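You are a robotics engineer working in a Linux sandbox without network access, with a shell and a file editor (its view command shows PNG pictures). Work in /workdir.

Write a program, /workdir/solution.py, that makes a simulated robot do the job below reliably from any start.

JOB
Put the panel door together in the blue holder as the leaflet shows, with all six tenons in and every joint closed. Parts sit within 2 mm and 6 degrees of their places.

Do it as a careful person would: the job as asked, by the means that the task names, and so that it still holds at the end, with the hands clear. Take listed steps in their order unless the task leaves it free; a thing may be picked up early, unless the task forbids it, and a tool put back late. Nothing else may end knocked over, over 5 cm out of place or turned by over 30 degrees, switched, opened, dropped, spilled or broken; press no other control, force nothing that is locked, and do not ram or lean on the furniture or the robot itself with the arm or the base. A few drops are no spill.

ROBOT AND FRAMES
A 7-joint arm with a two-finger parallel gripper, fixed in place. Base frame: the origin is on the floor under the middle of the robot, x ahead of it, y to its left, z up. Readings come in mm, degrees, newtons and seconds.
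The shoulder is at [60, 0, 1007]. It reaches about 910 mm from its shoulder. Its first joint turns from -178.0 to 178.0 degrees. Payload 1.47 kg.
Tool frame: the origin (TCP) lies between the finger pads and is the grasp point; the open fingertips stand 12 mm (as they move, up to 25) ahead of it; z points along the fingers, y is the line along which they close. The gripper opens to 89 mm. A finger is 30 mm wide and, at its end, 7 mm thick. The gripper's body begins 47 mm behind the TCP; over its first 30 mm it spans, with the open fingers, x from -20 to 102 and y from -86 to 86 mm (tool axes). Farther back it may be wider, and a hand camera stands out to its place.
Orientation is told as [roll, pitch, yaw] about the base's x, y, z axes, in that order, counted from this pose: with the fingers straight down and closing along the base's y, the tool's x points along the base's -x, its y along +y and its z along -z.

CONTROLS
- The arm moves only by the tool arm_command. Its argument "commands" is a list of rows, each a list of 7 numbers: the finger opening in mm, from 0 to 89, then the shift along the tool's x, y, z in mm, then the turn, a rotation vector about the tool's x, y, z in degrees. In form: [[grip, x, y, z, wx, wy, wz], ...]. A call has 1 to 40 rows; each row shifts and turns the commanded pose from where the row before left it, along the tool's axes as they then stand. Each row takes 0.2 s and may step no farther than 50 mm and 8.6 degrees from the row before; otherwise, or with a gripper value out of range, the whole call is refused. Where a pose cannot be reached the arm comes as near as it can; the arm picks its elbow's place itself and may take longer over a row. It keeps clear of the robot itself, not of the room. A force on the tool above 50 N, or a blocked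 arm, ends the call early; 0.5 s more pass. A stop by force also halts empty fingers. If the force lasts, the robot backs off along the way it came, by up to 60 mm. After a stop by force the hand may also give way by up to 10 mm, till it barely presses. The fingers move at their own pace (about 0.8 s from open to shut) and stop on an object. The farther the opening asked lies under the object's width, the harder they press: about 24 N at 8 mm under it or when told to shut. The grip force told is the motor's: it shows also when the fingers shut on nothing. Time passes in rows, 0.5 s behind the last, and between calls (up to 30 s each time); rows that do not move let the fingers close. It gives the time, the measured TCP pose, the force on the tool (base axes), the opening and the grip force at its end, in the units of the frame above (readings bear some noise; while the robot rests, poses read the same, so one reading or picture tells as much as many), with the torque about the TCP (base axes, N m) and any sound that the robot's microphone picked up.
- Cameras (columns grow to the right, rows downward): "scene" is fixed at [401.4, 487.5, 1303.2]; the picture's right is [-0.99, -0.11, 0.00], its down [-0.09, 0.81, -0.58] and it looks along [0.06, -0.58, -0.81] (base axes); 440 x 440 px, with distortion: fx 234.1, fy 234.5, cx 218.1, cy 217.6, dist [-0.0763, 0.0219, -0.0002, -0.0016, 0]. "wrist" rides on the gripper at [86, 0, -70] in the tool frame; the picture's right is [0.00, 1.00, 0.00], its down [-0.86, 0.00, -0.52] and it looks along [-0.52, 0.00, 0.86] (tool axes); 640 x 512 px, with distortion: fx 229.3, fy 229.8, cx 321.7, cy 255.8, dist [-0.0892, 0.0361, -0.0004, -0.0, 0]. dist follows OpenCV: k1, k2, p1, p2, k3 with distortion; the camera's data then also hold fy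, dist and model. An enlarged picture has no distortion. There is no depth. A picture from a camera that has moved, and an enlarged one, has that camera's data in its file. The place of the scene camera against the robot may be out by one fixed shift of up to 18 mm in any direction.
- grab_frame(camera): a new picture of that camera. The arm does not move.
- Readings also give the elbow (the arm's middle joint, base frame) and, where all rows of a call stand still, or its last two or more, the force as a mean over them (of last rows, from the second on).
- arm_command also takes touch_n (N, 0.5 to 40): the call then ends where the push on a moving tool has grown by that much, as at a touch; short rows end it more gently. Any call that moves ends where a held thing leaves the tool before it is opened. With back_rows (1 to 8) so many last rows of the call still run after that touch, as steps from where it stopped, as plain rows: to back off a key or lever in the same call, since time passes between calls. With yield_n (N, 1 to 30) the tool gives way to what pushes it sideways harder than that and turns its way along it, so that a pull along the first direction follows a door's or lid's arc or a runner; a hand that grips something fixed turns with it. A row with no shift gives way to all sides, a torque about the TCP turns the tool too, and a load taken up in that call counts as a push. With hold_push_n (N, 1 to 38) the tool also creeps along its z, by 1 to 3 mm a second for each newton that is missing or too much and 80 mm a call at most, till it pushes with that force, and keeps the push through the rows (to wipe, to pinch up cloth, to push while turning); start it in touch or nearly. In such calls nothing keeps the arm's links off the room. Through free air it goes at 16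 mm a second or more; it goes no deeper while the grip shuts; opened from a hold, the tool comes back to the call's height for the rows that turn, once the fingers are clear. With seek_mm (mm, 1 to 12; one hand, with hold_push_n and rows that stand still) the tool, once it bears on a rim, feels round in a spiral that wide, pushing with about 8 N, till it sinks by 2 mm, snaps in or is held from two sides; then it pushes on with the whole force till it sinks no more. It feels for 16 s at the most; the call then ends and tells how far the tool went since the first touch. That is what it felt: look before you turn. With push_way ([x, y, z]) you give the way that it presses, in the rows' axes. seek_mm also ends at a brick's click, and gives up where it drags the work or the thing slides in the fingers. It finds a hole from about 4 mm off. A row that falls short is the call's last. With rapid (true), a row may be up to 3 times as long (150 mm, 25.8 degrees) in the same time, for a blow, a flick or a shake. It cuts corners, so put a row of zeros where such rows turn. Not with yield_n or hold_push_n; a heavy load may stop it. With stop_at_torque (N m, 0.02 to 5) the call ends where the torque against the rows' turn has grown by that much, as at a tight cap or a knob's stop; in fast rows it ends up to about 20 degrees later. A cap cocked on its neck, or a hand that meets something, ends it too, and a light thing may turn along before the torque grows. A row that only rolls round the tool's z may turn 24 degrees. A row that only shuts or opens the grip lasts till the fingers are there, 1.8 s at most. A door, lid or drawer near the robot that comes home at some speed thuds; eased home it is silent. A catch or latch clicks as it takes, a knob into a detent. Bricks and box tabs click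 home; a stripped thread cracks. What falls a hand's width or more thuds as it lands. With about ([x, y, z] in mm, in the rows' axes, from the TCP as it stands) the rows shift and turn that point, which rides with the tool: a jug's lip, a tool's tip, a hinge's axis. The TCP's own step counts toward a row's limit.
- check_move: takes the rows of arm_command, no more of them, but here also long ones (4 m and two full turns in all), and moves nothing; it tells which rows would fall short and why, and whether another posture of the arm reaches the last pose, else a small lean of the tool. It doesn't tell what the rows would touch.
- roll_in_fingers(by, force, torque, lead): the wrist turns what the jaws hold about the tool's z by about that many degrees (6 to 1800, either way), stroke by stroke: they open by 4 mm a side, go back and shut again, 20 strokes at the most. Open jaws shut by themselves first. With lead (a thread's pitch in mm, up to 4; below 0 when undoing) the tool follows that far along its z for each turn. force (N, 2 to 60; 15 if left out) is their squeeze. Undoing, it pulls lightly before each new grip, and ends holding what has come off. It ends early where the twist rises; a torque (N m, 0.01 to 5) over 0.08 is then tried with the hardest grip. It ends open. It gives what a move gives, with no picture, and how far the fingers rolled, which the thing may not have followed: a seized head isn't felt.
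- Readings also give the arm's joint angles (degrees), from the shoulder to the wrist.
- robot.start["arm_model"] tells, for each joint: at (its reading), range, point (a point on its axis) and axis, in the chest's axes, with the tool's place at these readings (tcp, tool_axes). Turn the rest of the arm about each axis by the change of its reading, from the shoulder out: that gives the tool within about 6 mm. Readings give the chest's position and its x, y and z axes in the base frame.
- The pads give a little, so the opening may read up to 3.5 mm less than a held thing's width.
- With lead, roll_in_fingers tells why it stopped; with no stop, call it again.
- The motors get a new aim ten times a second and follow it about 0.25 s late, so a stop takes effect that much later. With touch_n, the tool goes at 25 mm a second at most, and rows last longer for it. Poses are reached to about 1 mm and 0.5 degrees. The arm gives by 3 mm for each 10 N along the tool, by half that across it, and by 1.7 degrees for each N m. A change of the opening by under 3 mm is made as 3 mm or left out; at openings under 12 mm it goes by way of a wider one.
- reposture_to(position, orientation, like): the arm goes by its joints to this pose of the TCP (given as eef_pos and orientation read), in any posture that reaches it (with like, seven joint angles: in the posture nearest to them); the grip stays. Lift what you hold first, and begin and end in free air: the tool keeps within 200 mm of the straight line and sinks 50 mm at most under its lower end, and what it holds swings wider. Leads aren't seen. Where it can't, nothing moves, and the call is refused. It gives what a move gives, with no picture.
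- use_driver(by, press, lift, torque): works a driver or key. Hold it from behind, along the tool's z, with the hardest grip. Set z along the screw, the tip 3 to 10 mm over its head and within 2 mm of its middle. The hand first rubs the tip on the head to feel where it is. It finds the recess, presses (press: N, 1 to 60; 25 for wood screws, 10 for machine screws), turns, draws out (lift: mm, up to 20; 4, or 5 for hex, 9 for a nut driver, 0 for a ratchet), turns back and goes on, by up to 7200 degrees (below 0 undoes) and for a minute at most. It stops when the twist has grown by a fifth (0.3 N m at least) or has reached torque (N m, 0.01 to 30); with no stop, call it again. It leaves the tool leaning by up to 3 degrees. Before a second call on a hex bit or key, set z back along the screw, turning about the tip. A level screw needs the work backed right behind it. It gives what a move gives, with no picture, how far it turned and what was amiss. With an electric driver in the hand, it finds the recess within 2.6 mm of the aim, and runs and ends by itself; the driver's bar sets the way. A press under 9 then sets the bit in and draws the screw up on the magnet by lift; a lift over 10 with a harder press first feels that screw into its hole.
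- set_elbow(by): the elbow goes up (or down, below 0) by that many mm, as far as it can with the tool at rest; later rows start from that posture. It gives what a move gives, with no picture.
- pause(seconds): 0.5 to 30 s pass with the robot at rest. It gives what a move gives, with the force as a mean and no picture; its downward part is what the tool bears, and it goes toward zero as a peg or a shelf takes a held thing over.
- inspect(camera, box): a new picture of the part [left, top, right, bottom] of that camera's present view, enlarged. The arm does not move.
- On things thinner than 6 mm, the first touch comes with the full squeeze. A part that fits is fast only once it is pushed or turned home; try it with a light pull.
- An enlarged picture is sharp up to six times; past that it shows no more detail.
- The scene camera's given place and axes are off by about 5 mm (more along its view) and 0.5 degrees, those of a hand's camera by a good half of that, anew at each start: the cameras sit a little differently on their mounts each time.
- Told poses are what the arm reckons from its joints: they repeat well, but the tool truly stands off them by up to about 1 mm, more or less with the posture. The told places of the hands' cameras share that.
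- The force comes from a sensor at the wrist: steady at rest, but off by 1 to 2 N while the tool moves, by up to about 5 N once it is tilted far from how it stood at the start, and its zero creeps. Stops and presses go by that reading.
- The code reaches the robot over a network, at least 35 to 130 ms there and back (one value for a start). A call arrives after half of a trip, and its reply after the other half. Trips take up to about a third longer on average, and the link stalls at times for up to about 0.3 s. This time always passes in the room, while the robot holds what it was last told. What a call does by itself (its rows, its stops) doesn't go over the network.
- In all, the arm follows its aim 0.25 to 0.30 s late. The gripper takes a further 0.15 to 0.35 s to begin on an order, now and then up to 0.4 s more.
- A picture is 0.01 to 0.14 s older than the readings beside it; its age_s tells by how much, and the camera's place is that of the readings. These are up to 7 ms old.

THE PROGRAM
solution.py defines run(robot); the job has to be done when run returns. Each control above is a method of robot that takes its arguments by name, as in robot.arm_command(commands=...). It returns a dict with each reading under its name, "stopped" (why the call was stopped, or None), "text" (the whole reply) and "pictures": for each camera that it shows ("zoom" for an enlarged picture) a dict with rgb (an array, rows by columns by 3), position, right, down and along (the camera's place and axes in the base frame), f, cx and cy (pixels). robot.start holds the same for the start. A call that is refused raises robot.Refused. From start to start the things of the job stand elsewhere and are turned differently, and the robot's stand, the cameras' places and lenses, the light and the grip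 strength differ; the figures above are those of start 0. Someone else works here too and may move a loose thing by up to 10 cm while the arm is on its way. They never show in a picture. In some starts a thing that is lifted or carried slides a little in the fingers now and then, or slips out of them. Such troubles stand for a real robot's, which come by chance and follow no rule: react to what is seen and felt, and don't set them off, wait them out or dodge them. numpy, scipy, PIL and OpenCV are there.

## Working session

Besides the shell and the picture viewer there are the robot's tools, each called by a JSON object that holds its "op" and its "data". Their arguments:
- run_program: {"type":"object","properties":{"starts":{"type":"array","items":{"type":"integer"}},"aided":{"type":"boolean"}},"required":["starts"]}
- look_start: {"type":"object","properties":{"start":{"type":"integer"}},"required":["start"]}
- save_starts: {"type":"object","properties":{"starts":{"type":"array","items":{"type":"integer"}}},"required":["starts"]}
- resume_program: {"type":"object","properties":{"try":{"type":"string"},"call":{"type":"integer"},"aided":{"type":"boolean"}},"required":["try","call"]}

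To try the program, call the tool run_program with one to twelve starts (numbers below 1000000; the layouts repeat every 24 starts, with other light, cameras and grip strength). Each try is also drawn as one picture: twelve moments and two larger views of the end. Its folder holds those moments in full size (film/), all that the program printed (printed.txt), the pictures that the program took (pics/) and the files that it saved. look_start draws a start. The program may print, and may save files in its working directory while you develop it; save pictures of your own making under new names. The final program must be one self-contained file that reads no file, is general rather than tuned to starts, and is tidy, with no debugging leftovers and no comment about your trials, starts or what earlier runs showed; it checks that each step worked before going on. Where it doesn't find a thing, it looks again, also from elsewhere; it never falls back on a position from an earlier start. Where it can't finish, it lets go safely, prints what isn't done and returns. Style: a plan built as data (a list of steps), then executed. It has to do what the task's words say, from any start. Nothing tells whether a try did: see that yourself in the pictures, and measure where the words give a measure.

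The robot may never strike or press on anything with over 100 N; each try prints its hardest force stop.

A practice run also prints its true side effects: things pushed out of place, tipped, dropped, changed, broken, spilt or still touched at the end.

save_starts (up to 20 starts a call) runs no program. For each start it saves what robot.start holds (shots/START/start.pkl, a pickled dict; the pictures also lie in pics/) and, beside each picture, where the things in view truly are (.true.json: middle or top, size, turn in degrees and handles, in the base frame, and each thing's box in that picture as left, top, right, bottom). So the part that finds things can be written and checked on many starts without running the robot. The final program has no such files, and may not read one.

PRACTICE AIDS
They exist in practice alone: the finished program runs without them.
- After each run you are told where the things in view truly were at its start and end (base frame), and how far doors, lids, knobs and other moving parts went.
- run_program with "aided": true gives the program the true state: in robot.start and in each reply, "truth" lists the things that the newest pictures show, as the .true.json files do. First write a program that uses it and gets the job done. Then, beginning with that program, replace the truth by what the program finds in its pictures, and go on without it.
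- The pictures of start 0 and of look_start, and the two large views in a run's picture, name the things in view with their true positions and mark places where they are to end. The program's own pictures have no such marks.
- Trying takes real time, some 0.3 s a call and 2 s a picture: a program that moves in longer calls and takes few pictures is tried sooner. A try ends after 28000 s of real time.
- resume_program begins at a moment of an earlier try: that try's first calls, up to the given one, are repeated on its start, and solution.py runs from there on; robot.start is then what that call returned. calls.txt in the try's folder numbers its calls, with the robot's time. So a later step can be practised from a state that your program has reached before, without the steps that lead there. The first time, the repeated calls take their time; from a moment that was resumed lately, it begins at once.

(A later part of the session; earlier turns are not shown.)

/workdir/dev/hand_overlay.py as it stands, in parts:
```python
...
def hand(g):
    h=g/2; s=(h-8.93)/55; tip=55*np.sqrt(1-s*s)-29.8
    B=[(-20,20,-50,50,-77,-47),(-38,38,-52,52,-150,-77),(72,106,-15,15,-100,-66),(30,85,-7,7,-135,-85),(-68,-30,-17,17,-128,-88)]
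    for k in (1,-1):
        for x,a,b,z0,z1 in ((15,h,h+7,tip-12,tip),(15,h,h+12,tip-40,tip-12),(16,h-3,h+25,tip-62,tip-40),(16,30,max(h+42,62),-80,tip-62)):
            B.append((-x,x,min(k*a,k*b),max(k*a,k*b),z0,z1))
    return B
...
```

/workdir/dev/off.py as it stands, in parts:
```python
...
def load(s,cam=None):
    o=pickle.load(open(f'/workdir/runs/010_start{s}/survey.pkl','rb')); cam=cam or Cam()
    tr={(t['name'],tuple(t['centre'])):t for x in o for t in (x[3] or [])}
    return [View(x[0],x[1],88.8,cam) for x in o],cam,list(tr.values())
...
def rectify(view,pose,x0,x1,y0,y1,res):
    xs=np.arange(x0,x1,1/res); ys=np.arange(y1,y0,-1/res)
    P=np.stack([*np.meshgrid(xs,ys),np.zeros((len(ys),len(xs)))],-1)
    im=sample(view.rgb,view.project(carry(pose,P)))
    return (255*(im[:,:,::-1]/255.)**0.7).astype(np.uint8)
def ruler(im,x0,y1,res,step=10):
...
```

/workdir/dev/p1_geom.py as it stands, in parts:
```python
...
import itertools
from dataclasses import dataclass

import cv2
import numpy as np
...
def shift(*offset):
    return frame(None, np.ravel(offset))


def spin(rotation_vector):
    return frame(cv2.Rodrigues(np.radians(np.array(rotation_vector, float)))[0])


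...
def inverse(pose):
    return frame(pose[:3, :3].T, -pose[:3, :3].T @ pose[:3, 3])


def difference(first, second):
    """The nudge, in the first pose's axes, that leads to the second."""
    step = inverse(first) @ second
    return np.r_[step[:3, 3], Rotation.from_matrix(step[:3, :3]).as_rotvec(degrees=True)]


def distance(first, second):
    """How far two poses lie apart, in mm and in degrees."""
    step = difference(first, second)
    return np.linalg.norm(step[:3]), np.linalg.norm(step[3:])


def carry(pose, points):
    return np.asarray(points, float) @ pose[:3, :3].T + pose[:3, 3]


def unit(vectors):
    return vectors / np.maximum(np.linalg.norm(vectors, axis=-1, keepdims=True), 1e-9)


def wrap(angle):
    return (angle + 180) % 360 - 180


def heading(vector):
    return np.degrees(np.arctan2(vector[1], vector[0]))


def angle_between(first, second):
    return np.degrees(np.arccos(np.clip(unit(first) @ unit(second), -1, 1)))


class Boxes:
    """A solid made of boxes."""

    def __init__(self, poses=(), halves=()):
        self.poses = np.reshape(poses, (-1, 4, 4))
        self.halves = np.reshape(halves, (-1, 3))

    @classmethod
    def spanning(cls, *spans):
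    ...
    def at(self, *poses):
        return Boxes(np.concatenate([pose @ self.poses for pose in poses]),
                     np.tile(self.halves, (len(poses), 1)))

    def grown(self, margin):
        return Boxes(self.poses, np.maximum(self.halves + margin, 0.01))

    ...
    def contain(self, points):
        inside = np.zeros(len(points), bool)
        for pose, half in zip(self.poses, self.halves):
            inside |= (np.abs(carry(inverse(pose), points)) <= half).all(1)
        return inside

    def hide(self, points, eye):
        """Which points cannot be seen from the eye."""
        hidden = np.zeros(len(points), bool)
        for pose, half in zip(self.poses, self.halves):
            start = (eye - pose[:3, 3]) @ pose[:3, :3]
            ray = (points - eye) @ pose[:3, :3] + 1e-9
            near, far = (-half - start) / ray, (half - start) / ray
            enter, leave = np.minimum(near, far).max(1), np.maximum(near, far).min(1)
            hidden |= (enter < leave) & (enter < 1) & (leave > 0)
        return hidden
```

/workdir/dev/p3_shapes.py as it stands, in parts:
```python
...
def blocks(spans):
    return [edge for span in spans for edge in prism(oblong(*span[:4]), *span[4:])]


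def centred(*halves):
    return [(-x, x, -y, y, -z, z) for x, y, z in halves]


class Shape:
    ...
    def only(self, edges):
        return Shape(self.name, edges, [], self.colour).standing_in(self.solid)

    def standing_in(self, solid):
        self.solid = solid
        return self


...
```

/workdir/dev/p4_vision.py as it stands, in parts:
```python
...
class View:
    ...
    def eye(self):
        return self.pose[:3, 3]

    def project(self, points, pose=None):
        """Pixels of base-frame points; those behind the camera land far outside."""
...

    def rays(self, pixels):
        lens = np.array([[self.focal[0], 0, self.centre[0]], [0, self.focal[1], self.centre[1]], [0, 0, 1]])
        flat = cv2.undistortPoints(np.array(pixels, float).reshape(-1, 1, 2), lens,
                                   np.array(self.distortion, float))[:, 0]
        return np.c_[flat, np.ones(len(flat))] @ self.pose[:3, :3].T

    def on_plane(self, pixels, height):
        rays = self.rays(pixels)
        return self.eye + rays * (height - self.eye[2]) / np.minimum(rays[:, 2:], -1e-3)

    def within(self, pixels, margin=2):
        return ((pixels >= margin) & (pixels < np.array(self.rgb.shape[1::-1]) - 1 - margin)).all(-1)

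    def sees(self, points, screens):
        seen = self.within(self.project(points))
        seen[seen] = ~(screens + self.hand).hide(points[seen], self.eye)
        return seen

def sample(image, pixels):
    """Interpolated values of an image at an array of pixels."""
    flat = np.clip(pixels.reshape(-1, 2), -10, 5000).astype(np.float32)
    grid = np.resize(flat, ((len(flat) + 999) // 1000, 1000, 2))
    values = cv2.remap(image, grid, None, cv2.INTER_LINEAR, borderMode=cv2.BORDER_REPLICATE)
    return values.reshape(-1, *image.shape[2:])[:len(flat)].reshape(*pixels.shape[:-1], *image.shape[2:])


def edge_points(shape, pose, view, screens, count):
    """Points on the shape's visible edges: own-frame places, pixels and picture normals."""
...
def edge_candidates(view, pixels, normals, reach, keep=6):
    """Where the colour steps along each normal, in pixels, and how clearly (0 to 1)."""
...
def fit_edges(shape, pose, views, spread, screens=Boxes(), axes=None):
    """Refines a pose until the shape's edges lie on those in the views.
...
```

View /tmp/m.png

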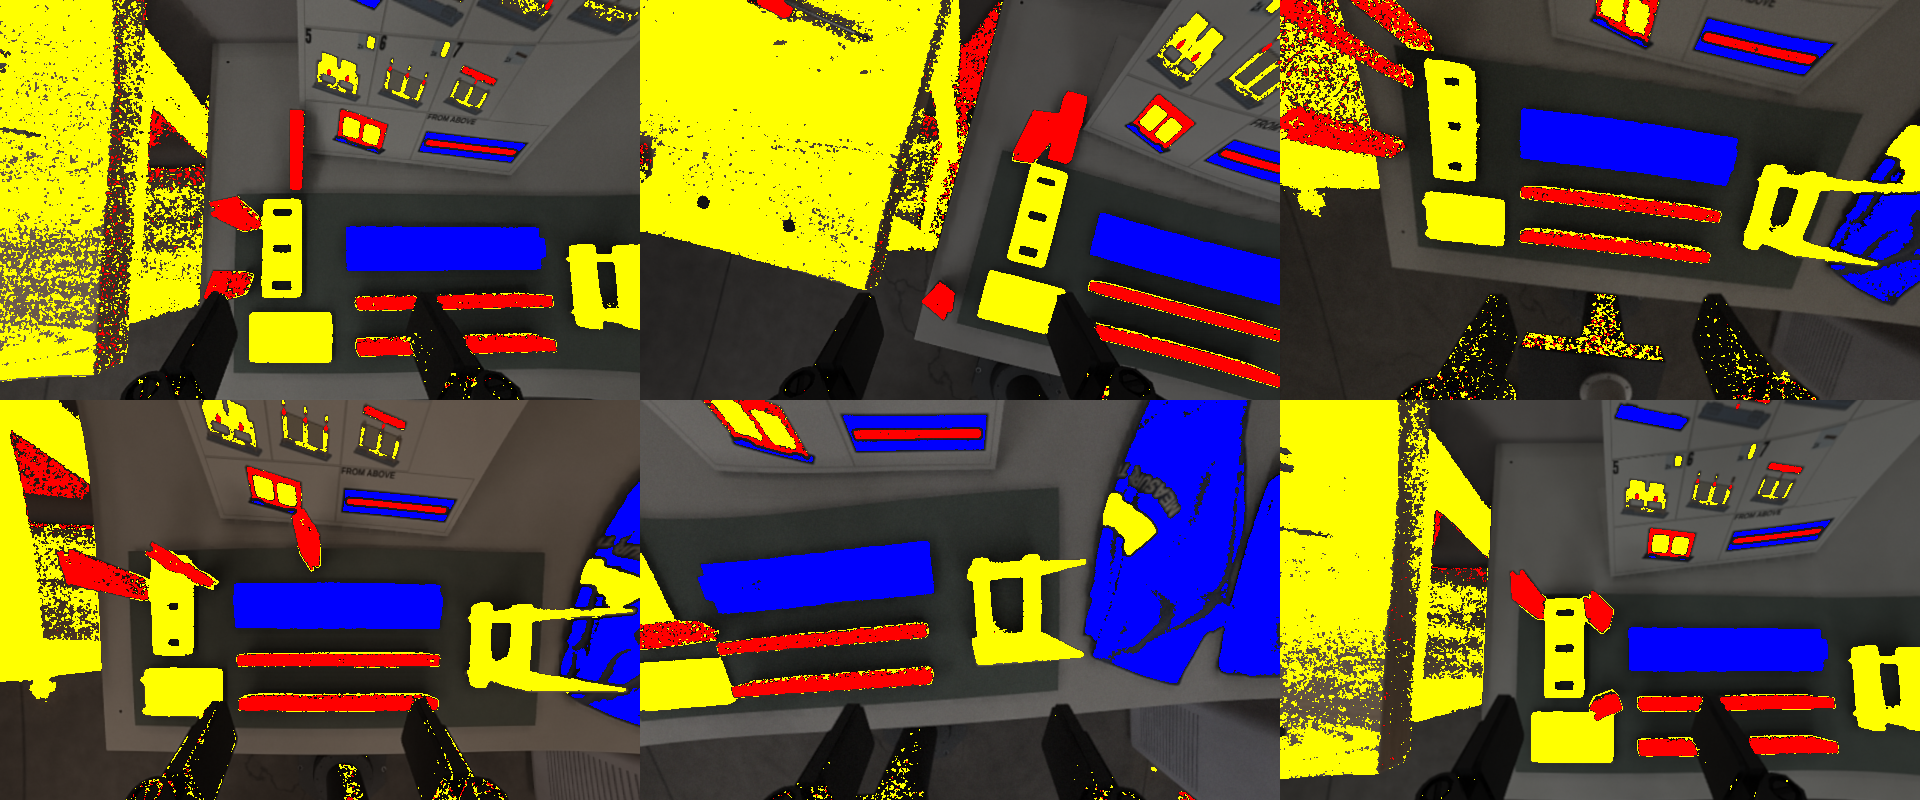

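```bash
cd /workdir/dev; cat > p5_find.py <<'E'
# ---------------------------------------------------------------- finding things by their colour

def tints(view):
    """Logarithms of red and of blue, each against green."""
    logs = np.log(cv2.GaussianBlur(view.rgb.astype(np.float32), (0, 0), 0.9) + 3)
    return logs[..., [0, 2]] - logs[..., [1]]


def likeness(view, colour):
    """How well each pixel has the colour, from 0 to 1; the parts board is the reference."""
    def ramp(values, low, high):
        return np.clip((values - low) / (high - low), 0, 1)

    red, blue = np.moveaxis(tints(view) - np.float32(view.camera.board_tint), 2, 0)
    warmth, purple = red - blue, red + 0.8 * blue
    if colour == "blue":
        return ramp(-warmth, 0.2, 0.4)
    if colour == "brown":
        return ramp(warmth, 0.18, 0.36) * ramp(purple, 0.11, 0.21)
    return ramp(warmth, 0.13, 0.27) * ramp(purple, 0.25, 0.15)


def outline_mask(view, solid):
    """The pixels that a solid covers."""
    mask = np.zeros(view.rgb.shape[:2], np.uint8)
    wires = np.array(blocks(centred((1, 1, 1))), float)
    wires = np.linspace(wires[:, 0], wires[:, 1], 9).reshape(-1, 3)
    for pose, half in zip(solid.poses, solid.halves):
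        points = carry(pose, wires * half)
        points = points[(points - view.eye) @ view.pose[:3, 2] > 5]
        if len(points) > 2:
            corners = np.clip(view.project(points), -3000, 3000).round().astype(np.int32)
            cv2.fillConvexPoly(mask, cv2.convexHull(corners), 1)
    return mask > 0


def blue_patches(view, height):
    """Middle, heading, length and width of each blue patch, as if it lay level at that height."""
    mask = cv2.morphologyEx((likeness(view, "blue") > 0.5).astype(np.uint8), cv2.MORPH_OPEN, np.ones((3, 3)))
    patches = []
    for contour in cv2.findContours(mask, cv2.RETR_EXTERNAL, cv2.CHAIN_APPROX_NONE)[0]:
        if cv2.contourArea(contour) > 250 and view.within(contour[:, 0], 1).all():
            middle, sides, angle = cv2.minAreaRect(view.on_plane(contour[:, 0], height)[:, :2].astype(np.float32))
            patches.append((np.r_[middle, height], angle + 90 * (sides[1] > sides[0]), max(sides), min(sides)))
    return patches


def find_holder(view):
    """The holder's pose from one wide view, or None. Its known length tells how far off it is."""
    fits = []
    for middle, yaw, length, width in blue_patches(view, view.eye[2] - 400):
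        if 3.6 < length / max(width, 1) < 5.4:
            place = view.eye + (middle - view.eye) * 376 / length
            for half_turn in (0, 180):
                fit = Fit(shift(place) @ spin(Z * (yaw + half_turn)), 0, 0, None, None)
                for spread in ((4, 4, 8, 0.4, 0.4, 1), (2, 2, 3, 0.4, 0.4, 0.4)):
                    fit = fit_edges(FIXTURES, fit.pose, [view], spread)
                fits.append(fit)
    best = max(fits, key=lambda fit: fit.support, default=None)
    if best is None or best.support < 0.6:
        return None
    return shift(best.pose[:3, 3]) @ spin(Z * heading(best.pose[:3, 0]))


def find_leaflet(views, holder):
    """The leaflet's pose from the blue figure on it, or None."""
    table = holder[2, 3] + TABLE_TOP
    for view in views:
        for middle, yaw, length, width in blue_patches(view, table + LEAFLET_MARK[2]):
            if 160 < length < 230 and width < 110:
                yaw += 180 * (abs(wrap(yaw - heading(holder[:3, 0]))) > 90)
                fit = Fit(shift(middle) @ spin(Z * yaw) @ shift(-LEAFLET_MARK), 0, 0, None, None)
                for spread in ((6, 6, 0.3, 0.1, 0.1, 3), (2, 2, 0.3, 0.1, 0.1, 0.5)):
                    fit = fit_edges(LEAFLET, fit.pose, views, spread)
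                if fit.support > 0.6:
                    return fit.pose
    return None


def skin(shape, spacing):
    """Points spread over the shape's hull, each with the area vector that it stands for."""
    counts = np.clip(np.rint(2 * shape.half / spacing), 2, 9).astype(int)
    ticks = [(2 * np.arange(n) + 1 - n) / n * half for n, half in zip(counts, shape.half)]
    points, areas = [], []
    for axis, side in itertools.product(range(3), (1, -1)):
        face = list(itertools.product(*ticks[:axis], [side * shape.half[axis]], *ticks[axis + 1:]))
        points += face
        areas += [np.eye(3)[axis] * 4 * shape.half.prod() / shape.half[axis] / len(face)] * len(face)
    return np.array(points), np.array(areas)


class Evidence:
    """For each view, where one colour shows (+1), where it doesn't (-1) and where known things stand (0)."""

    def __init__(self, views, colour, known):
        self.views, self.maps = views, []
        for view in views:
            values = 2 * likeness(view, colour) - 1
            values[outline_mask(view, known.grown(1.5) + view.hand.grown(2))] = 0
            values[[0, -1]] = values[:, [0, -1]] = 0
            self.maps.append(values)

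    def hull(self, points):
        """The points that have the colour in several views and lack it in none."""
        votes = np.zeros(len(points))
        for view, values in zip(self.views, self.maps):
            here = sample(values, view.project(points))
            points, votes = points[here > -0.5], (votes + here)[here > -0.5]
        return points[votes > min(1.5, len(self.views) - 0.5)]

    def cover(self, shape, poses):
        """For each pose, the evidence under the shape's outlines, and how much of them is in sight."""
        points, areas = skin(shape, 16)
        turns = poses[:, :3, :3].transpose(0, 2, 1)
        points, areas = points @ turns + poses[:, None, :3, 3], areas @ turns
        total, sight = np.zeros((2, len(poses)))
        for view, values in zip(self.views, self.maps):
            rays = points - view.eye
            weights = np.abs((areas * rays).sum(2)) / np.linalg.norm(rays, axis=2)
            here = sample(values, view.project(points))
            total += (weights * here).sum(1)
            sight += (weights * (here != 0)).sum(1)
        return total, sight

    def fill(self, shape, pose):
        """How well the shape's outlines are filled, from -1 to 1; None if it is hardly in sight."""
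        total, sight = self.cover(shape, pose[None])
        return total[0] / sight[0] if sight[0] > 0.25 * shape.half.prod() / shape.half.min() * 8 else None

    def search(self, shape, points, floor):
        """The pose, near the points and above the floor, in which the shape covers most of the colour."""
        chance = np.random.default_rng(len(points))
        seeds = self.hull(points)
        if not len(seeds):
            return None
        count = 6000
        turns = Rotation.random(count, random_state=chance).as_matrix()
        resting = np.array([np.eye(3), spin(X * 90)[:3, :3], spin(Y * 90)[:3, :3]])[np.arange(count * 3 // 4) % 3]
        turns[:len(resting)] = Rotation.from_rotvec(
            Z * chance.uniform(0, np.pi, (len(resting), 1))).as_matrix() @ resting
        poses = np.tile(np.eye(4), (count, 1, 1))
        poses[:, :3, :3], poses[:, :3, 3] = turns, chance.choice(seeds, count)
        levers = np.sqrt((shape.half ** 2).sum() - shape.half ** 2)
        for step in np.geomspace(0.25 * np.median(shape.half) + 3, 0.6, 16):
            poses[:, 2, 3] = np.maximum(poses[:, 2, 3], floor + np.abs(poses[:, 2, :3]) @ shape.half)
            best = poses[np.argsort(-self.cover(shape, poses)[0])[:40]]
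            steps = np.tile(np.eye(4), (480, 1, 1))
            sizes = chance.normal(size=(480, 6)) * step * (chance.random((480, 6)) < 0.6)
            steps[:, :3, 3] = sizes[:, :3] * (shape.half / np.median(shape.half)) ** 0.5
            steps[:, :3, :3] = Rotation.from_rotvec(sizes[:, 3:] / levers).as_matrix()
            poses = np.r_[best, np.tile(best, (12, 1, 1)) @ steps]
        return best[0]


def edge_votes(shape, edges, pose, views, screens):
    """How many points of these edges of the shape are in sight, and how many of them show."""
    seen = shown = 0
    for view in views:
        _, pixels, normals, _ = edge_points(shape.only(edges), pose, view, screens, 100)
        if len(pixels):
            places, clearness = edge_candidates(view, pixels, normals, 5, 4)
            seen += len(pixels)
            shown += ((clearness * (np.abs(places) < 1.5)).max(1) > 0.35).sum()
    return seen, shown


E
cat > t5.py <<'E'
exec(open('/workdir/dev/off.py').read())
def calibrate(views,cam,fv):
    P=find_holder(views[0])
    if P is None: return None
    P0=P
    f=fit_edges(FIXTURES,P,views,[3,3,5,.2,.1,.4,3,3,5,.3,.3,.3]); cam.mount=f.mount@cam.mount; P=f.pose
    fv.hand=Boxes()
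    for sp in (2.5,0.5):
        g=fit_edges(FINGERS,fv.tool,[fv],[sp,sp,sp,.01,.01,.01]); cam.mount=inverse(g.pose)@fv.tool@cam.mount
        P=shift(P[:3,3])@spin(Z*heading(P[:3,0]))
        f=fit_edges(FIXTURES,P,views,[sp,sp,sp,.1,.05,.3,.01,.01,.01,.3,.3,.3]); cam.mount=f.mount@cam.mount; P=f.pose
    return P0,P,g.support,f.support
if __name__=='__main__':
  M={}
  for s in range(12):
    views,cam,tr=load(s); cam.board_tint=(-0.05,-0.1); t0=time.time()
    c=[t for t in tr if t['name']=='door holder'][0]['centre']; T0=shift(c[0],c[1],759)@spin(Z*-90)
    r=calibrate(views[:6],cam,views[8])
    if r is None: print(s,'no holder'); continue
    P0,P,a,b=r
    L=find_leaflet(views[:6],P)
    t=[t for t in tr if 'leaflet' in t['name']]
    e=difference(shift(*t[0]['centre'][:2],740)@spin(Z*t[0]['yaw'])@shift(0,-96.5,0),L) if t and L is not None else L
    print(s,difference(T0,P0)[[0,1,2,5]],difference(T0,P),'%.2f %.2f'%(a,b),e,'%.1fs'%(time.time()-t0))
    M[s]=(cam.mount,P,L)
  pickle.dump(M,open('mounts2.pkl','wb'))
E
python t5.py
```

```text
0 [-3.45  2.45  8.75  0.1 ] [-1.2   0.19  0.21  0.03 -0.01  0.06] 0.98 0.86 [-0.55  0.91  0.4  -0.   -0.06  0.14] 1.5s
1 [-2.54  2.44 -0.94 -0.03] [-0.57  1.33  0.26  0.04 -0.   -0.02] 1.00 0.87 [ 0.7   1.21  0.86  0.05 -0.08  0.35] 0.9s
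2 [-0.07  1.11 -8.51  0.46] [-0.1   1.13  0.08  0.01 -0.01  0.03] 0.99 0.86 [ 0.29  1.69  0.18  0.01 -0.05  0.33] 1.0s
3 [0.27 5.54 4.47 0.14] [-0.14  0.04 -0.18  0.02 -0.01  0.12] 1.00 0.87 [ 0.64 -0.1   0.08  0.   -0.06  0.34] 1.0s
4 [-2.42  4.87  1.33  0.28] [-2.31  0.19  0.01  0.02 -0.01  0.25] 1.00 0.83 [-2.18  0.66  0.24  0.02 -0.04  0.23] 1.0s
5 [-0.88  2.15  5.66 -0.17] [-0.93  0.02 -0.08  0.01 -0.02  0.07] 1.00 0.89 [-1.16  0.08  0.05 -0.02 -0.07 -0.22] 1.0s
6 [ 1.69  0.87 -3.54  0.2 ] [ 1.16  1.16  1.39  0.04 -0.01 -0.08] 0.99 0.87 [ 1.24  1.57  2.15  0.05 -0.05 -0.27] 1.0s
7 [ 2.66  1.7   3.03 -0.45] [ 0.42 -0.17  0.15  0.02 -0.01  0.01] 0.99 0.87 [ 1.21 -0.58  0.22 -0.02 -0.07  0.38] 1.0s
8 [-1.35  0.09 -0.8   0.04] [-0.66 -0.33 -0.6   0.   -0.02  0.1 ] 1.00 0.86 [-1.57 -0.34 -0.63 -0.01 -0.03 -0.17] 1.0s
9 [-2.8  -3.13  1.04 -0.3 ] [-0.5   0.61 -0.12  0.01 -0.01  0.  ] 1.00 0.86 [-0.71  0.59 -0.04 -0.03 -0.07 -0.07] 1.0s
10 [ 1.42  2.52 -0.62 -0.12] [-0.32  0.38  0.13  0.02 -0.01  0.04] 1.00 0.87 [-0.65  0.27  0.43  0.01 -0.07  0.18] 1.0s
11 [-1.34 -1.22  5.54  0.22] [-0.93  0.91 -0.29  0.02 -0.01  0.02] 1.00 0.86 [ 0.06  0.8  -0.08  0.01 -0.06  0.21] 1.0s
```

```bash
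cd /workdir/dev; cat > t6.py <<'E'
exec(open('/workdir/dev/off.py').read())
M=pickle.load(open('mounts2.pkl','rb'))
def grid(P,step,top):
    g=np.mgrid[-500:460:step,-290:400:step,TABLE_TOP+3:top:step].reshape(3,-1).T
    return carry(P,g)
for s in [int(a) for a in sys.argv[1:]] or range(12):
    views,cam,tr=load(s); views=views[:6]; cam.mount,P,L=M[s]; t0=time.time()
    pts=carry(P,[(x,y,-10) for x in range(-200,200,10) for y in (-60,60,80)]); v=views[0]; px=v.project(pts); px=px[v.within(px)]
    cam.board_tint=np.median(sample(tints(v),px),0)
    known=LEAFLET.solid.at(L); out=[]
    for slot in PANEL_SLOTS:
        f=fit_edges(PANEL,P@slot,views,[2,1.5,.3,1.5,.2,.5],FIXTURES.solid.at(P)); known+=PANEL.hull.at(f.pose)
        out.append('P %s %.2f'%(difference(P@slot,f.pose).round(1)[[0,1,3]],f.support))
    ts=[fit_edges(TENON,P@k,views,[1,1,.3,2,1,2],FIXTURES.solid.at(P)) for k in TENON_SOCKETS]
    print(s,*out,'T',np.array([f.support for f in ts]),[f.points for f in ts])
    G=grid(P,7,120)
    for shape in [STILE]*2+[MIDDLE_RAIL]*4:
        ev=Evidence(views,'brown',known)
        Q=ev.search(shape,G,P[2,3]+TABLE_TOP)
        if Q is None: print('   none'); continue
        fl=ev.fill(shape,Q)
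        plain=shape.only(blocks(centred(shape.half))).standing_in(shape.hull)
        lev=np.degrees(1/np.sqrt((shape.half**2).sum()-shape.half**2))
        f=fit_edges(plain,Q,views,np.r_[3,2,3,2.5*lev],known+FIXTURES.solid.at(P))
        known+=shape.hull.at(f.pose)
        t=min(tr,key=lambda t:np.linalg.norm(t['centre']-f.pose[:3,3]))
        tilt=angle_between(f.pose[:3,2],Z); tilt=min(tilt,180-tilt)
        print('  ',t['name'],f.pose[:3,3]-t['centre'],'search off %.1f %.1f'%distance(Q,f.pose),'yaw %.1f tilt %.1f/%d'%(wrap(2*(heading(f.pose[:3,0])-t['yaw']))/2,tilt,t['tilt']),'fill',fl and round(fl,2),round(ev.fill(shape,f.pose) or -9,2),'sup %.2f'%f.support)
    print('  %.1fs'%(time.time()-t0))
E
python t6.py 0 1 3 5 6 7
```

```text
0 P [ 0.2 -0.2  2.3] 0.82 P [ 0.1 -0.4  2.6] 0.89 T [0.75 0.73 0.83 0.67 0.64 0.69] [117, 132, 88, 99, 132, 111]
   door stile [-0.26  1.08  0.01] search off 3.0 1.0 yaw -0.2 tilt 0.4/0 fill 0.93 0.92 sup 0.96
   door stile [-0.09  0.37 -0.84] search off 7.3 1.4 yaw -0.0 tilt 0.3/180 fill 0.9 0.88 sup 1.00
   middle rail [-0.11  0.95  1.22] search off 2.9 2.8 yaw 0.7 tilt 0.4/0 fill 0.92 0.91 sup 0.92
   end rail [-0.04  1.05  0.49] search off 1.6 5.7 yaw -0.5 tilt 0.3/0 fill 0.93 0.94 sup 0.89
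   end rail [0.28 1.02 0.98] search off 2.9 4.5 yaw -1.4 tilt 0.6/0 fill 0.87 0.87 sup 0.92
   end rail [-39.61  92.08 -49.69] search off 5.9 3.1 yaw -84.8 tilt 89.5/0 fill 0.28 0.22 sup 0.57
  6.5s
1 P [-0.5 -0.4  2.6] 0.84 P [-0.4 -0.3  2.6] 0.92 T [0.76 0.78 0.82 0.81 0.73 0.67] [107, 130, 93, 89, 131, 119]
   door stile [0.84 0.66 0.13] search off 1.4 0.8 yaw -0.0 tilt 0.7/0 fill 0.95 0.94 sup 0.97
   door stile [ 0.92  0.13 -1.68] search off 7.2 1.0 yaw 0.0 tilt 0.4/180 fill 0.93 0.9 sup 0.99
   end rail [1.28 0.27 0.78] search off 4.2 1.5 yaw 0.2 tilt 0.6/0 fill 0.91 0.88 sup 0.92
   middle rail [ 1.11 -0.13  1.24] search off 3.1 4.3 yaw -0.9 tilt 0.6/0 fill 0.91 0.87 sup 0.87
   end rail [-3.38 -6.98  6.19] search off 7.3 4.5 yaw -84.6 tilt 52.8/54 fill 0.76 0.54 sup 0.74
   middle rail [ 14.08 167.46 -49.88] search off 5.7 10.3 yaw -9.9 tilt 81.5/0 fill 0.29 0.23 sup 0.45
  5.7s
3 P [-0.  -0.4  2.3] 0.83 P [ 0.6 -0.5  2.7] 0.93 T [0.81 0.75 0.8  0.63 0.64 0.59] [114, 132, 88, 98, 132, 116]
   door stile [-0.68 -0.15  0.43] search off 4.6 5.2 yaw 0.1 tilt 1.5/0 fill 0.91 0.92 sup 0.95
   door stile [-0.39 -0.31 -0.85] search off 7.0 1.8 yaw 0.0 tilt 0.5/180 fill 0.83 0.81 sup 1.00
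   end rail [-0.79  0.41  0.64] search off 3.1 3.2 yaw -0.1 tilt 0.4/0 fill 0.93 0.91 sup 0.98
   middle rail [-0.45  0.7   0.26] search off 3.0 0.8 yaw -1.8 tilt 0.6/0 fill 0.91 0.86 sup 0.80
   end rail [-0.78 -0.1   1.1 ] search off 2.9 6.7 yaw -0.3 tilt 0.4/0 fill 0.83 0.89 sup 0.85
   end rail [23.2  76.82 77.39] search off 2.2 2.4 yaw -37.5 tilt 83.5/0 fill 0.4 0.26 sup 0.57
  5.8s
5 P [-0.5 -0.1  2.3] 0.84 P [ 0.9 -0.4  2.6] 0.93 T [0.81 0.8  0.82 0.68 0.69 0.7 ] [114, 132, 88, 95, 132, 116]
   door stile [-0.45  0.67 -1.28] search off 8.6 1.3 yaw 0.0 tilt 0.2/180 fill 0.92 0.88 sup 0.99
   door stile [  2.94  -8.27 -17.57] search off 5.0 12.5 yaw -0.3 tilt 72.6/0 fill 0.64 0.17 sup 0.54
   middle rail [ 0.06  1.21 -0.86] search off 1.5 1.2 yaw -0.3 tilt 89.7/90 fill 0.98 0.97 sup 0.85
   end rail [0.04 1.02 0.57] search off 3.9 0.4 yaw -1.3 tilt 0.4/0 fill 0.93 0.89 sup 0.96
   end rail [-0.16  1.22  0.26] search off 0.7 1.0 yaw 0.4 tilt 0.2/0 fill 0.95 0.95 sup 0.88
   loose tenon [131.1  134.16  -6.82] search off 5.3 5.4 yaw -1.5 tilt 89.9/0 fill 0.17 0.13 sup 0.51
  5.5s
6 P [-0.8 -0.3  2.5] 0.86 P [-0.3 -0.5  2.7] 0.94 T [0.83 0.79 0.84 0.7  0.76 0.66] [104, 126, 101, 89, 128, 132]
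   door stile [ 5.81  0.31 -3.35] search off 7.3 1.6 yaw -0.3 tilt 77.2/180 fill 0.7 -0.01 sup 0.65
   door stile [ 0.77 -1.01  1.06] search off 4.1 4.4 yaw -0.2 tilt 0.3/0 fill 0.93 0.95 sup 0.98
   end rail [ 1.2  -1.66  2.92] search off 0.9 1.6 yaw -0.6 tilt 89.6/90 fill 0.98 0.98 sup 0.91
   end rail [ 1.7  -0.63  0.97] search off 3.0 6.0 yaw 0.3 tilt 0.4/0 fill 0.93 0.95 sup 0.93
   middle rail [ 1.44 -1.28  2.11] search off 2.1 2.9 yaw -0.9 tilt 0.5/0 fill 0.95 0.95 sup 0.89
   middle rail [-97.41 165.22 -54.92] search off 0.9 2.2 yaw -8.2 tilt 87.3/0 fill 0.3 0.29 sup 0.26
  5.2s
7 P [-0.2 -0.   2.3] 0.80 P [ 0.9 -0.4  2.6] 0.92 T [0.75 0.75 0.81 0.74 0.68 0.68] [116, 132, 93, 104, 131, 120]
   door stile [-0.63 -0.22  0.37] search off 1.0 1.4 yaw -0.0 tilt 0.9/0 fill 0.96 0.95 sup 0.95
   door stile [ 4.44  9.58 -2.46] search off 6.0 4.8 yaw 0.1 tilt 75.8/180 fill 0.67 0.03 sup 0.62
   end rail [-0.31  0.23 -0.21] search off 1.9 2.5 yaw -0.9 tilt 89.4/90 fill 0.96 0.96 sup 0.90
   end rail [-0.12  0.24  0.67] search off 0.9 4.0 yaw 0.7 tilt 0.2/0 fill 0.93 0.94 sup 0.95
   middle rail [-0.05 -0.37  0.39] search off 0.9 1.0 yaw -0.3 tilt 0.5/0 fill 0.91 0.9 sup 0.87
   loose tenon [119.33 166.72 105.55] search off 5.8 10.1 yaw 0.1 tilt 79.7/0 fill 0.38 0.3 sup 0.50
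  5.2s
```

```bash
cd /workdir/dev; python - <<'E'
s=open('p5_find.py').read()
a=s.index('def outline_mask'); b=s.index('def blue_patches')
s=s[:a]+'''def depth_map(view, solid):
    """For each pixel, how far from the camera it meets the solid."""
    depth = np.full(view.rgb.shape[:2], 1e4, np.float32)
    wires = np.array(blocks(centred((1, 1, 1))), float)
    wires = np.linspace(wires[:, 0], wires[:, 1], 9).reshape(-1, 3)
    for pose, half in zip(solid.poses, solid.halves):
        points = carry(pose, wires * half)
        points = points[(points - view.eye) @ view.pose[:3, 2] > 5]
        if len(points):
            (left, top), (right, bottom) = np.clip(
                np.percentile(view.project(points), (0, 100), axis=0) + [[-2], [3]], 0, 4000).astype(int)
            window = depth[top:bottom, left:right]
            rays = view.all_rays[top:bottom, left:right] @ (view.pose[:3, :3].T @ pose[:3, :3])
            enter, leave = slab_passage(carry(inverse(pose), view.eye), rays, half)
            window[:] = np.minimum(window, np.where((enter < leave) & (leave > 0), enter, 1e4))
    return depth


'''+s[b:]
a=s.index('def skin'); b=s.index('def edge_votes')
s=s[:a]+'''def skin(shape):
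    """Points spread over the shape's hull, each with the area vector that it stands for."""
    counts = np.clip(np.rint(shape.half / shape.half.min() * 1.6), 3, 8).astype(int)
    ticks = [np.linspace(-half, half, count) * 0.9 for count, half in zip(counts, shape.half)]
    points, areas = [], []
    for axis, side in itertools.product(range(3), (1, -1)):
        face = list(itertools.product(*ticks[:axis], [side * shape.half[axis] * 0.95], *ticks[axis + 1:]))
        points += face
        areas += [np.eye(3)[axis] * 2 * shape.half.prod() / shape.half[axis] / len(face)] * len(face)
    return np.array(points), np.array(areas)


class Evidence:
    """Where the views show a colour (+1) or lack it (-1), unless known things account for that."""

    def __init__(self, views, colour, known):
        self.views, self.maps = views, []
        self.solid = sum((shape.solid.at(pose) for shape, pose in known), Boxes())
        alike = sum((shape.solid.at(pose) for shape, pose in known if shape.colour == colour), Boxes())
        for view in views:
            values = 2 * likeness(view, colour) - 1
            values[(depth_map(view, alike.grown(2)) < 1e4) & (values > 0)] = 0
            values[[0, -1]] = values[:, [0, -1]] = 0
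            self.maps.append(np.dstack([values, depth_map(view, self.solid.grown(1) + view.hand.grown(2))]))

    def at(self, index, points):
        view = self.views[index]
        values, depth = np.moveaxis(sample(self.maps[index], view.project(points)), -1, 0)
        return values * (np.linalg.norm(points - view.eye, axis=-1) < depth + 4)

    def hull(self, points):
        """The points that have the colour in several views and lack it in none."""
        votes = np.zeros(len(points))
        for index in range(len(self.views)):
            here = self.at(index, points)
            points, votes = points[here > -0.5], (votes + here)[here > -0.5]
        points = points[votes > min(1.5, len(self.views) - 0.5)]
        return points[~self.solid.grown(2).contain(points)]

    def cover(self, shape, poses):
        """For each pose, the evidence under the shape's outlines, and the area that bears any."""
        points, areas = skin(shape)
        turns = poses[:, :3, :3].transpose(0, 2, 1)
        points, areas = points @ turns + poses[:, None, :3, 3], areas @ turns
        total, sight = np.zeros((2, len(poses)))
        for index, view in enumerate(self.views):
            weights = np.abs((areas * unit(points - view.eye)).sum(2))
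            here = self.at(index, points)
            total += (weights * here).sum(1)
            sight += (weights * (here != 0)).sum(1)
        return total, sight

    def fill(self, shape, pose):
        """How well the shape's outlines are filled, from -1 to 1; None if it is hardly in sight."""
        total, sight = self.cover(shape, pose[None])
        return total[0] / sight[0] if sight[0] > 2 * shape.half.prod() / np.median(shape.half) else None

    def search(self, shape, points, floor):
        """Poses in which the shape covers most of the colour: one for each way to rest, one leaning."""
        chance = np.random.default_rng(0)
        seeds = self.hull(points)
        levers = np.sqrt((shape.half ** 2).sum() - shape.half ** 2)
        found = []
        for resting in (np.eye(4), spin(X * 90), spin(Y * 90), None) if len(seeds) else ():
            poses = np.tile(np.eye(4), (1500, 1, 1))
            poses[:, :3, 3] = chance.choice(seeds, len(poses))
            if resting is None:
                poses[:, :3, :3], free = Rotation.random(len(poses), random_state=chance).as_matrix(), np.ones(3)
            else:
                poses[:, :3, :3] = Rotation.from_rotvec(Z * chance.uniform(0, np.pi, (len(poses), 1))).as_matrix()
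                poses, free = poses @ resting, np.abs(resting[2, :3])
            for step in np.geomspace(0.3 * np.median(shape.half) + 3, 0.5, 14):
                poses[:, 2, 3] = np.maximum(poses[:, 2, 3], floor + np.abs(poses[:, 2, :3]) @ shape.half)
                best = poses[np.argsort(-self.cover(shape, poses)[0])[:20]]
                sizes = chance.normal(size=(240, 6)) * step * (chance.random((240, 6)) < 0.6)
                steps = np.tile(np.eye(4), (240, 1, 1))
                steps[:, :3, 3] = sizes[:, :3] * np.sqrt(shape.half / np.median(shape.half))
                steps[:, :3, :3] = Rotation.from_rotvec(sizes[:, 3:] * free / levers).as_matrix()
                poses = np.r_[best, np.tile(best, (12, 1, 1)) @ steps]
            found.append(best[0])
        return found


'''+s[b:]
open('p5_find.py','w').write(s)
s=open('p1_geom.py').read()
s=s.replace('''            start = (eye - pose[:3, 3]) @ pose[:3, :3]
            ray = (points - eye) @ pose[:3, :3] + 1e-9
            near, far = (-half - start) / ray, (half - start) / ray
            enter, leave = np.minimum(near, far).max(1), np.maximum(near, far).min(1)
''','''            enter, leave = slab_passage(carry(inverse(pose), eye), (points - eye) @ pose[:3, :3], half)
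''')
s=s.replace('''class Boxes:''','''def slab_passage(start, rays, half):
    """How far along each ray it enters and leaves a box that lies round the origin."""
    near, far = (-half - start) / (rays + 1e-9), (half - start) / (rays + 1e-9)
    return np.minimum(near, far).max(-1), np.maximum(near, far).min(-1)


class Boxes:''')
open('p1_geom.py','w').write(s)
s=open('p4_vision.py').read()
a=s.index('    def rays(self'); b=s.index('    def within')
s=s[:a]+'''    def rays(self, pixels):
        """Unit directions of pixels, in the camera's axes."""
        lens = np.array([[self.focal[0], 0, self.centre[0]], [0, self.focal[1], self.centre[1]], [0, 0, 1]])
        flat = cv2.undistortPoints(np.array(pixels, float).reshape(-1, 1, 2), lens,
                                   np.array(self.distortion, float))[:, 0]
        return unit(np.c_[flat, np.ones(len(flat))])

    @cached_property
    def all_rays(self):
        pixels = np.indices(self.rgb.shape[:2])[::-1].transpose(1, 2, 0)
        return self.rays(pixels).reshape(self.rgb.shape).astype(np.float32)

    def on_plane(self, pixels, height):
        rays = self.rays(pixels) @ self.pose[:3, :3].T
        return self.eye + rays * (height - self.eye[2]) / np.minimum(rays[:, 2:], -1e-3)

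'''+s[b:]
open('p4_vision.py','w').write(s)
s=open('p1_geom.py').read()
s=s.replace('from dataclasses import dataclass\n','from dataclasses import dataclass\nfrom functools import cached_property\n')
open('p1_geom.py','w').write(s)
E
cat > t6.py <<'E'
exec(open('/workdir/dev/off.py').read())
M=pickle.load(open('mounts2.pkl','rb'))
def grid(P,step,top):
    g=np.mgrid[-500:460:step,-290:400:step,TABLE_TOP+3:top:step].reshape(3,-1).T
    return carry(P,g)
for s in [int(a) for a in sys.argv[1:]] or range(12):
    views,cam,tr=load(s); views=views[:6]; cam.mount,P,L=M[s]; t0=time.time()
    pts=carry(P,[(x,y,-10) for x in range(-200,200,10) for y in (-60,60,80)]); v=views[0]; px=v.project(pts); px=px[v.within(px)]
    cam.board_tint=np.median(sample(tints(v),px),0)
    known=[(LEAFLET,L),(HOLDER,P),(RACKS,P),(BOARD,P)]; out=[]
    for slot in PANEL_SLOTS:
        f=fit_edges(PANEL,P@slot,views,[2,1.5,.3,1.5,.2,.5],FIXTURES.solid.at(P)); known+=[(PANEL,f.pose)]
    G=grid(P,7,120); print('start',s)
    for shape in [STILE]*2+[MIDDLE_RAIL]*3:
        ev=Evidence(views,'brown',known)
        Qs=ev.search(shape,G,P[2,3]+TABLE_TOP)
        if not Qs: print('   none'); continue
        plain=shape.only(blocks(centred(shape.half))).standing_in(shape.hull)
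        lev=np.degrees(1/np.sqrt((shape.half**2).sum()-shape.half**2))
        tot=ev.cover(shape,np.array(Qs))[0]
        fs=[fit_edges(plain,Q,views,np.r_[2,2,2,1.5*lev],ev.solid) for Q in Qs]
        tot2=ev.cover(shape,np.array([f.pose for f in fs]))[0]; sup=np.array([f.support for f in fs])
        k=np.argmax(tot2*sup); f=fs[k]
        known+=[(shape,f.pose)]
        t=min(tr,key=lambda t:np.linalg.norm(t['centre']-f.pose[:3,3]))
        tilt=angle_between(f.pose[:3,2],Z); tilt=min(tilt,180-tilt)
        print('  ',t['name'][:8],(f.pose[:3,3]-t['centre']).round(1),'off %.0f %.0f'%distance(Qs[k],f.pose),'yaw %.1f tilt %.1f/%d'%(wrap(2*(heading(f.pose[:3,0])-t['yaw']))/2,tilt,t['tilt']),round(ev.fill(shape,f.pose) or -9,2),tot/tot.max(),tot2/tot.max(),sup)
    print('  %.1fs'%(time.time()-t0))
E
python t6.py 1 5 6 7
```

```text
start 1
   door sti [ 0.7 -8.8 -0.5] off 2 1 yaw 0.0 tilt 1.1/0 0.77 [1.   0.48 0.16 0.25] [0.95 0.29 0.12 0.22] [0.95 0.62 0.55 0.41]
   door sti [ 1.2  0.7 -1. ] off 1 1 yaw -0.0 tilt 0.6/180 0.67 [1.   0.31 0.19 0.28] [0.95 0.27 0.17 0.26] [0.99 0.27 0.57 0.43]
   end rail [0.9 0.2 1.5] off 4 7 yaw 0.4 tilt 54.0/54 0.73 [0.95 0.55 0.69 1.  ] [0.91 0.55 0.68 0.89] [0.92 0.29 0.61 0.99]
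   end rail [1.2 0.3 0.9] off 5 6 yaw 0.6 tilt 0.6/0 0.64 [0.99 0.6  0.59 1.  ] [0.96 0.41 0.55 0.95] [0.92 0.42 0.5  0.91]
   middle r [ 1.2 -0.1  0.7] off 2 5 yaw -1.4 tilt 0.7/0 0.72 [0.97 0.64 0.59 1.  ] [0.9  0.65 0.43 0.94] [0.86 0.47 0.52 0.86]
  12.7s
start 5
   door sti [-0.4 -8.3 -0.7] off 1 1 yaw 0.0 tilt 0.8/0 0.81 [1.   0.55 0.16 0.96] [0.98 0.48 0.16 0.84] [0.96 0.67 0.5  1.  ]
   door sti [-0.2  1.  -0.8] off 2 0 yaw 0.0 tilt 0.5/180 0.63 [0.97 0.56 0.18 1.  ] [0.91 0.36 0.18 0.84] [1.   0.64 0.52 0.85]
   middle r [-0.   1.2 -0.8] off 2 1 yaw -0.2 tilt 89.8/90 0.93 [0.69 1.   0.63 0.99] [0.66 0.99 0.67 0.99] [0.88 0.85 0.49 0.85]
   end rail [0.1 1.  0.5] off 1 1 yaw -1.3 tilt 0.4/0 0.61 [0.98 0.27 0.22 1.  ] [0.96 0.21 0.11 0.96] [0.96 0.24 0.44 0.88]
   end rail [-0.1  1.1  0.4] off 3 1 yaw 0.4 tilt 0.2/0 0.69 [0.99 0.26 0.23 1.  ] [0.96 0.01 0.12 0.96] [0.88 0.33 0.44 0.88]
  13.8s
start 6
   door sti [ 0.7 -0.9  0.8] off 2 0 yaw -0.1 tilt 0.4/0 0.79 [1.   0.38 0.15 0.22] [0.97 0.33 0.11 0.15] [0.98 0.67 0.54 0.28]
   door sti [ 1.  -1.4  0.1] off 5 1 yaw -0.1 tilt 0.8/180 0.66 [1.   0.5  0.17 0.83] [0.93 0.3  0.14 0.62] [0.98 0.7  0.52 0.68]
   end rail [ 1.2 -1.7  2.9] off 0 1 yaw -0.6 tilt 89.7/90 0.95 [0.64 1.   0.7  1.  ] [0.59 0.99 0.67 0.99] [0.89 0.91 0.63 0.91]
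   end rail [ 1.7 -0.6  1.1] off 2 5 yaw 0.5 tilt 0.6/0 0.72 [1.   0.61 0.47 0.99] [0.92 0.58 0.38 0.91] [0.89 0.22 0.42 0.93]
   middle r [ 1.3 -1.5  2.5] off 2 8 yaw -1.6 tilt 0.5/0 0.77 [1.   0.61 0.58 1.  ] [0.92 0.52 0.5  0.92] [0.89 0.2  0.29 0.89]
  13.8s
start 7
   door sti [-0.7 -0.8  0.4] off 4 1 yaw -0.0 tilt 1.0/0 0.79 [1.   0.55 0.13 0.93] [ 0.94 -0.14  0.06  0.85] [0.93 0.65 0.56 0.94]
   door sti [-0.4 -0.6 -0.6] off 4 0 yaw -0.1 tilt 0.3/180 0.7 [1.   0.42 0.15 0.86] [0.94 0.36 0.07 0.61] [0.99 0.72 0.55 0.69]
   end rail [-0.3  0.2 -0.3] off 1 1 yaw -0.9 tilt 89.6/90 0.9 [0.82 1.   0.7  0.99] [0.8  0.99 0.69 0.99] [0.85 0.9  0.56 0.9 ]
   middle r [-0.2 -0.5  0.8] off 2 4 yaw 0.7 tilt 0.8/0 0.67 [0.98 0.35 0.43 1.  ] [0.96 0.34 0.4  0.96] [0.84 0.54 0.41 0.86]
   end rail [-0.2  0.4  0.7] off 2 8 yaw 1.3 tilt 0.3/0 0.69 [0.98 0.36 0.44 1.  ] [0.91 0.35 0.42 0.92] [0.94 0.54 0.42 0.94]
  12.4s
```

```bash
cd /workdir/dev; python - <<'E'
s=open('p5_find.py').read()
s=s.replace("ticks = [np.linspace(-half, half, count) * 0.9 for count, half in zip(counts, shape.half)]","inner = shape.half - np.minimum(0.25 * shape.half, 2.5)\n    ticks = [np.linspace(-half, half, count) for count, half in zip(counts, inner)]")
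s=s.replace("[side * shape.half[axis] * 0.95]","[side * (shape.half[axis] - 0.5)]")
open('p5_find.py','w').write(s)
E
python - <<'E'
import pickle,json,glob,numpy as np
st=pickle.load(open('/workdir/shots/0/start.pkl','rb')); print(st['arm_model']['range']); print([k for k in st])
E
cat > t7.py <<'E'
exec(open('/workdir/dev/off.py').read())
M=pickle.load(open('mounts2.pkl','rb'))
r=[]
for s in (0,2,4,9):
    views,cam,tr=load(s); cam.mount,P,L=M[s]
    r.append(np.vstack([ruler(rectify(views[4],P@shift(0,0,z),-700,-250,-350,400,0.8),-700,400,0.8,20) for z in (-19,121)]))
cv2.imwrite('/tmp/m.png',np.hstack(r))
E
python t7.py
```

```text
[[-175.0, 175.0], [-116.0, 118.0], [-175.0, 175.0], [-3.0, 181.0], [-175.0, 175.0], [-95.0, 178.0], [-175.0, 175.0]]
['stopped', 'text', 'clock', 'eef_pos', 'orientation', 'force', 'ft_torque', 'finger_gap', 'grip_force', 'joint angles', 'elbow', 'chest position', 'chest axes', 'pictures', 'arm_model']
```

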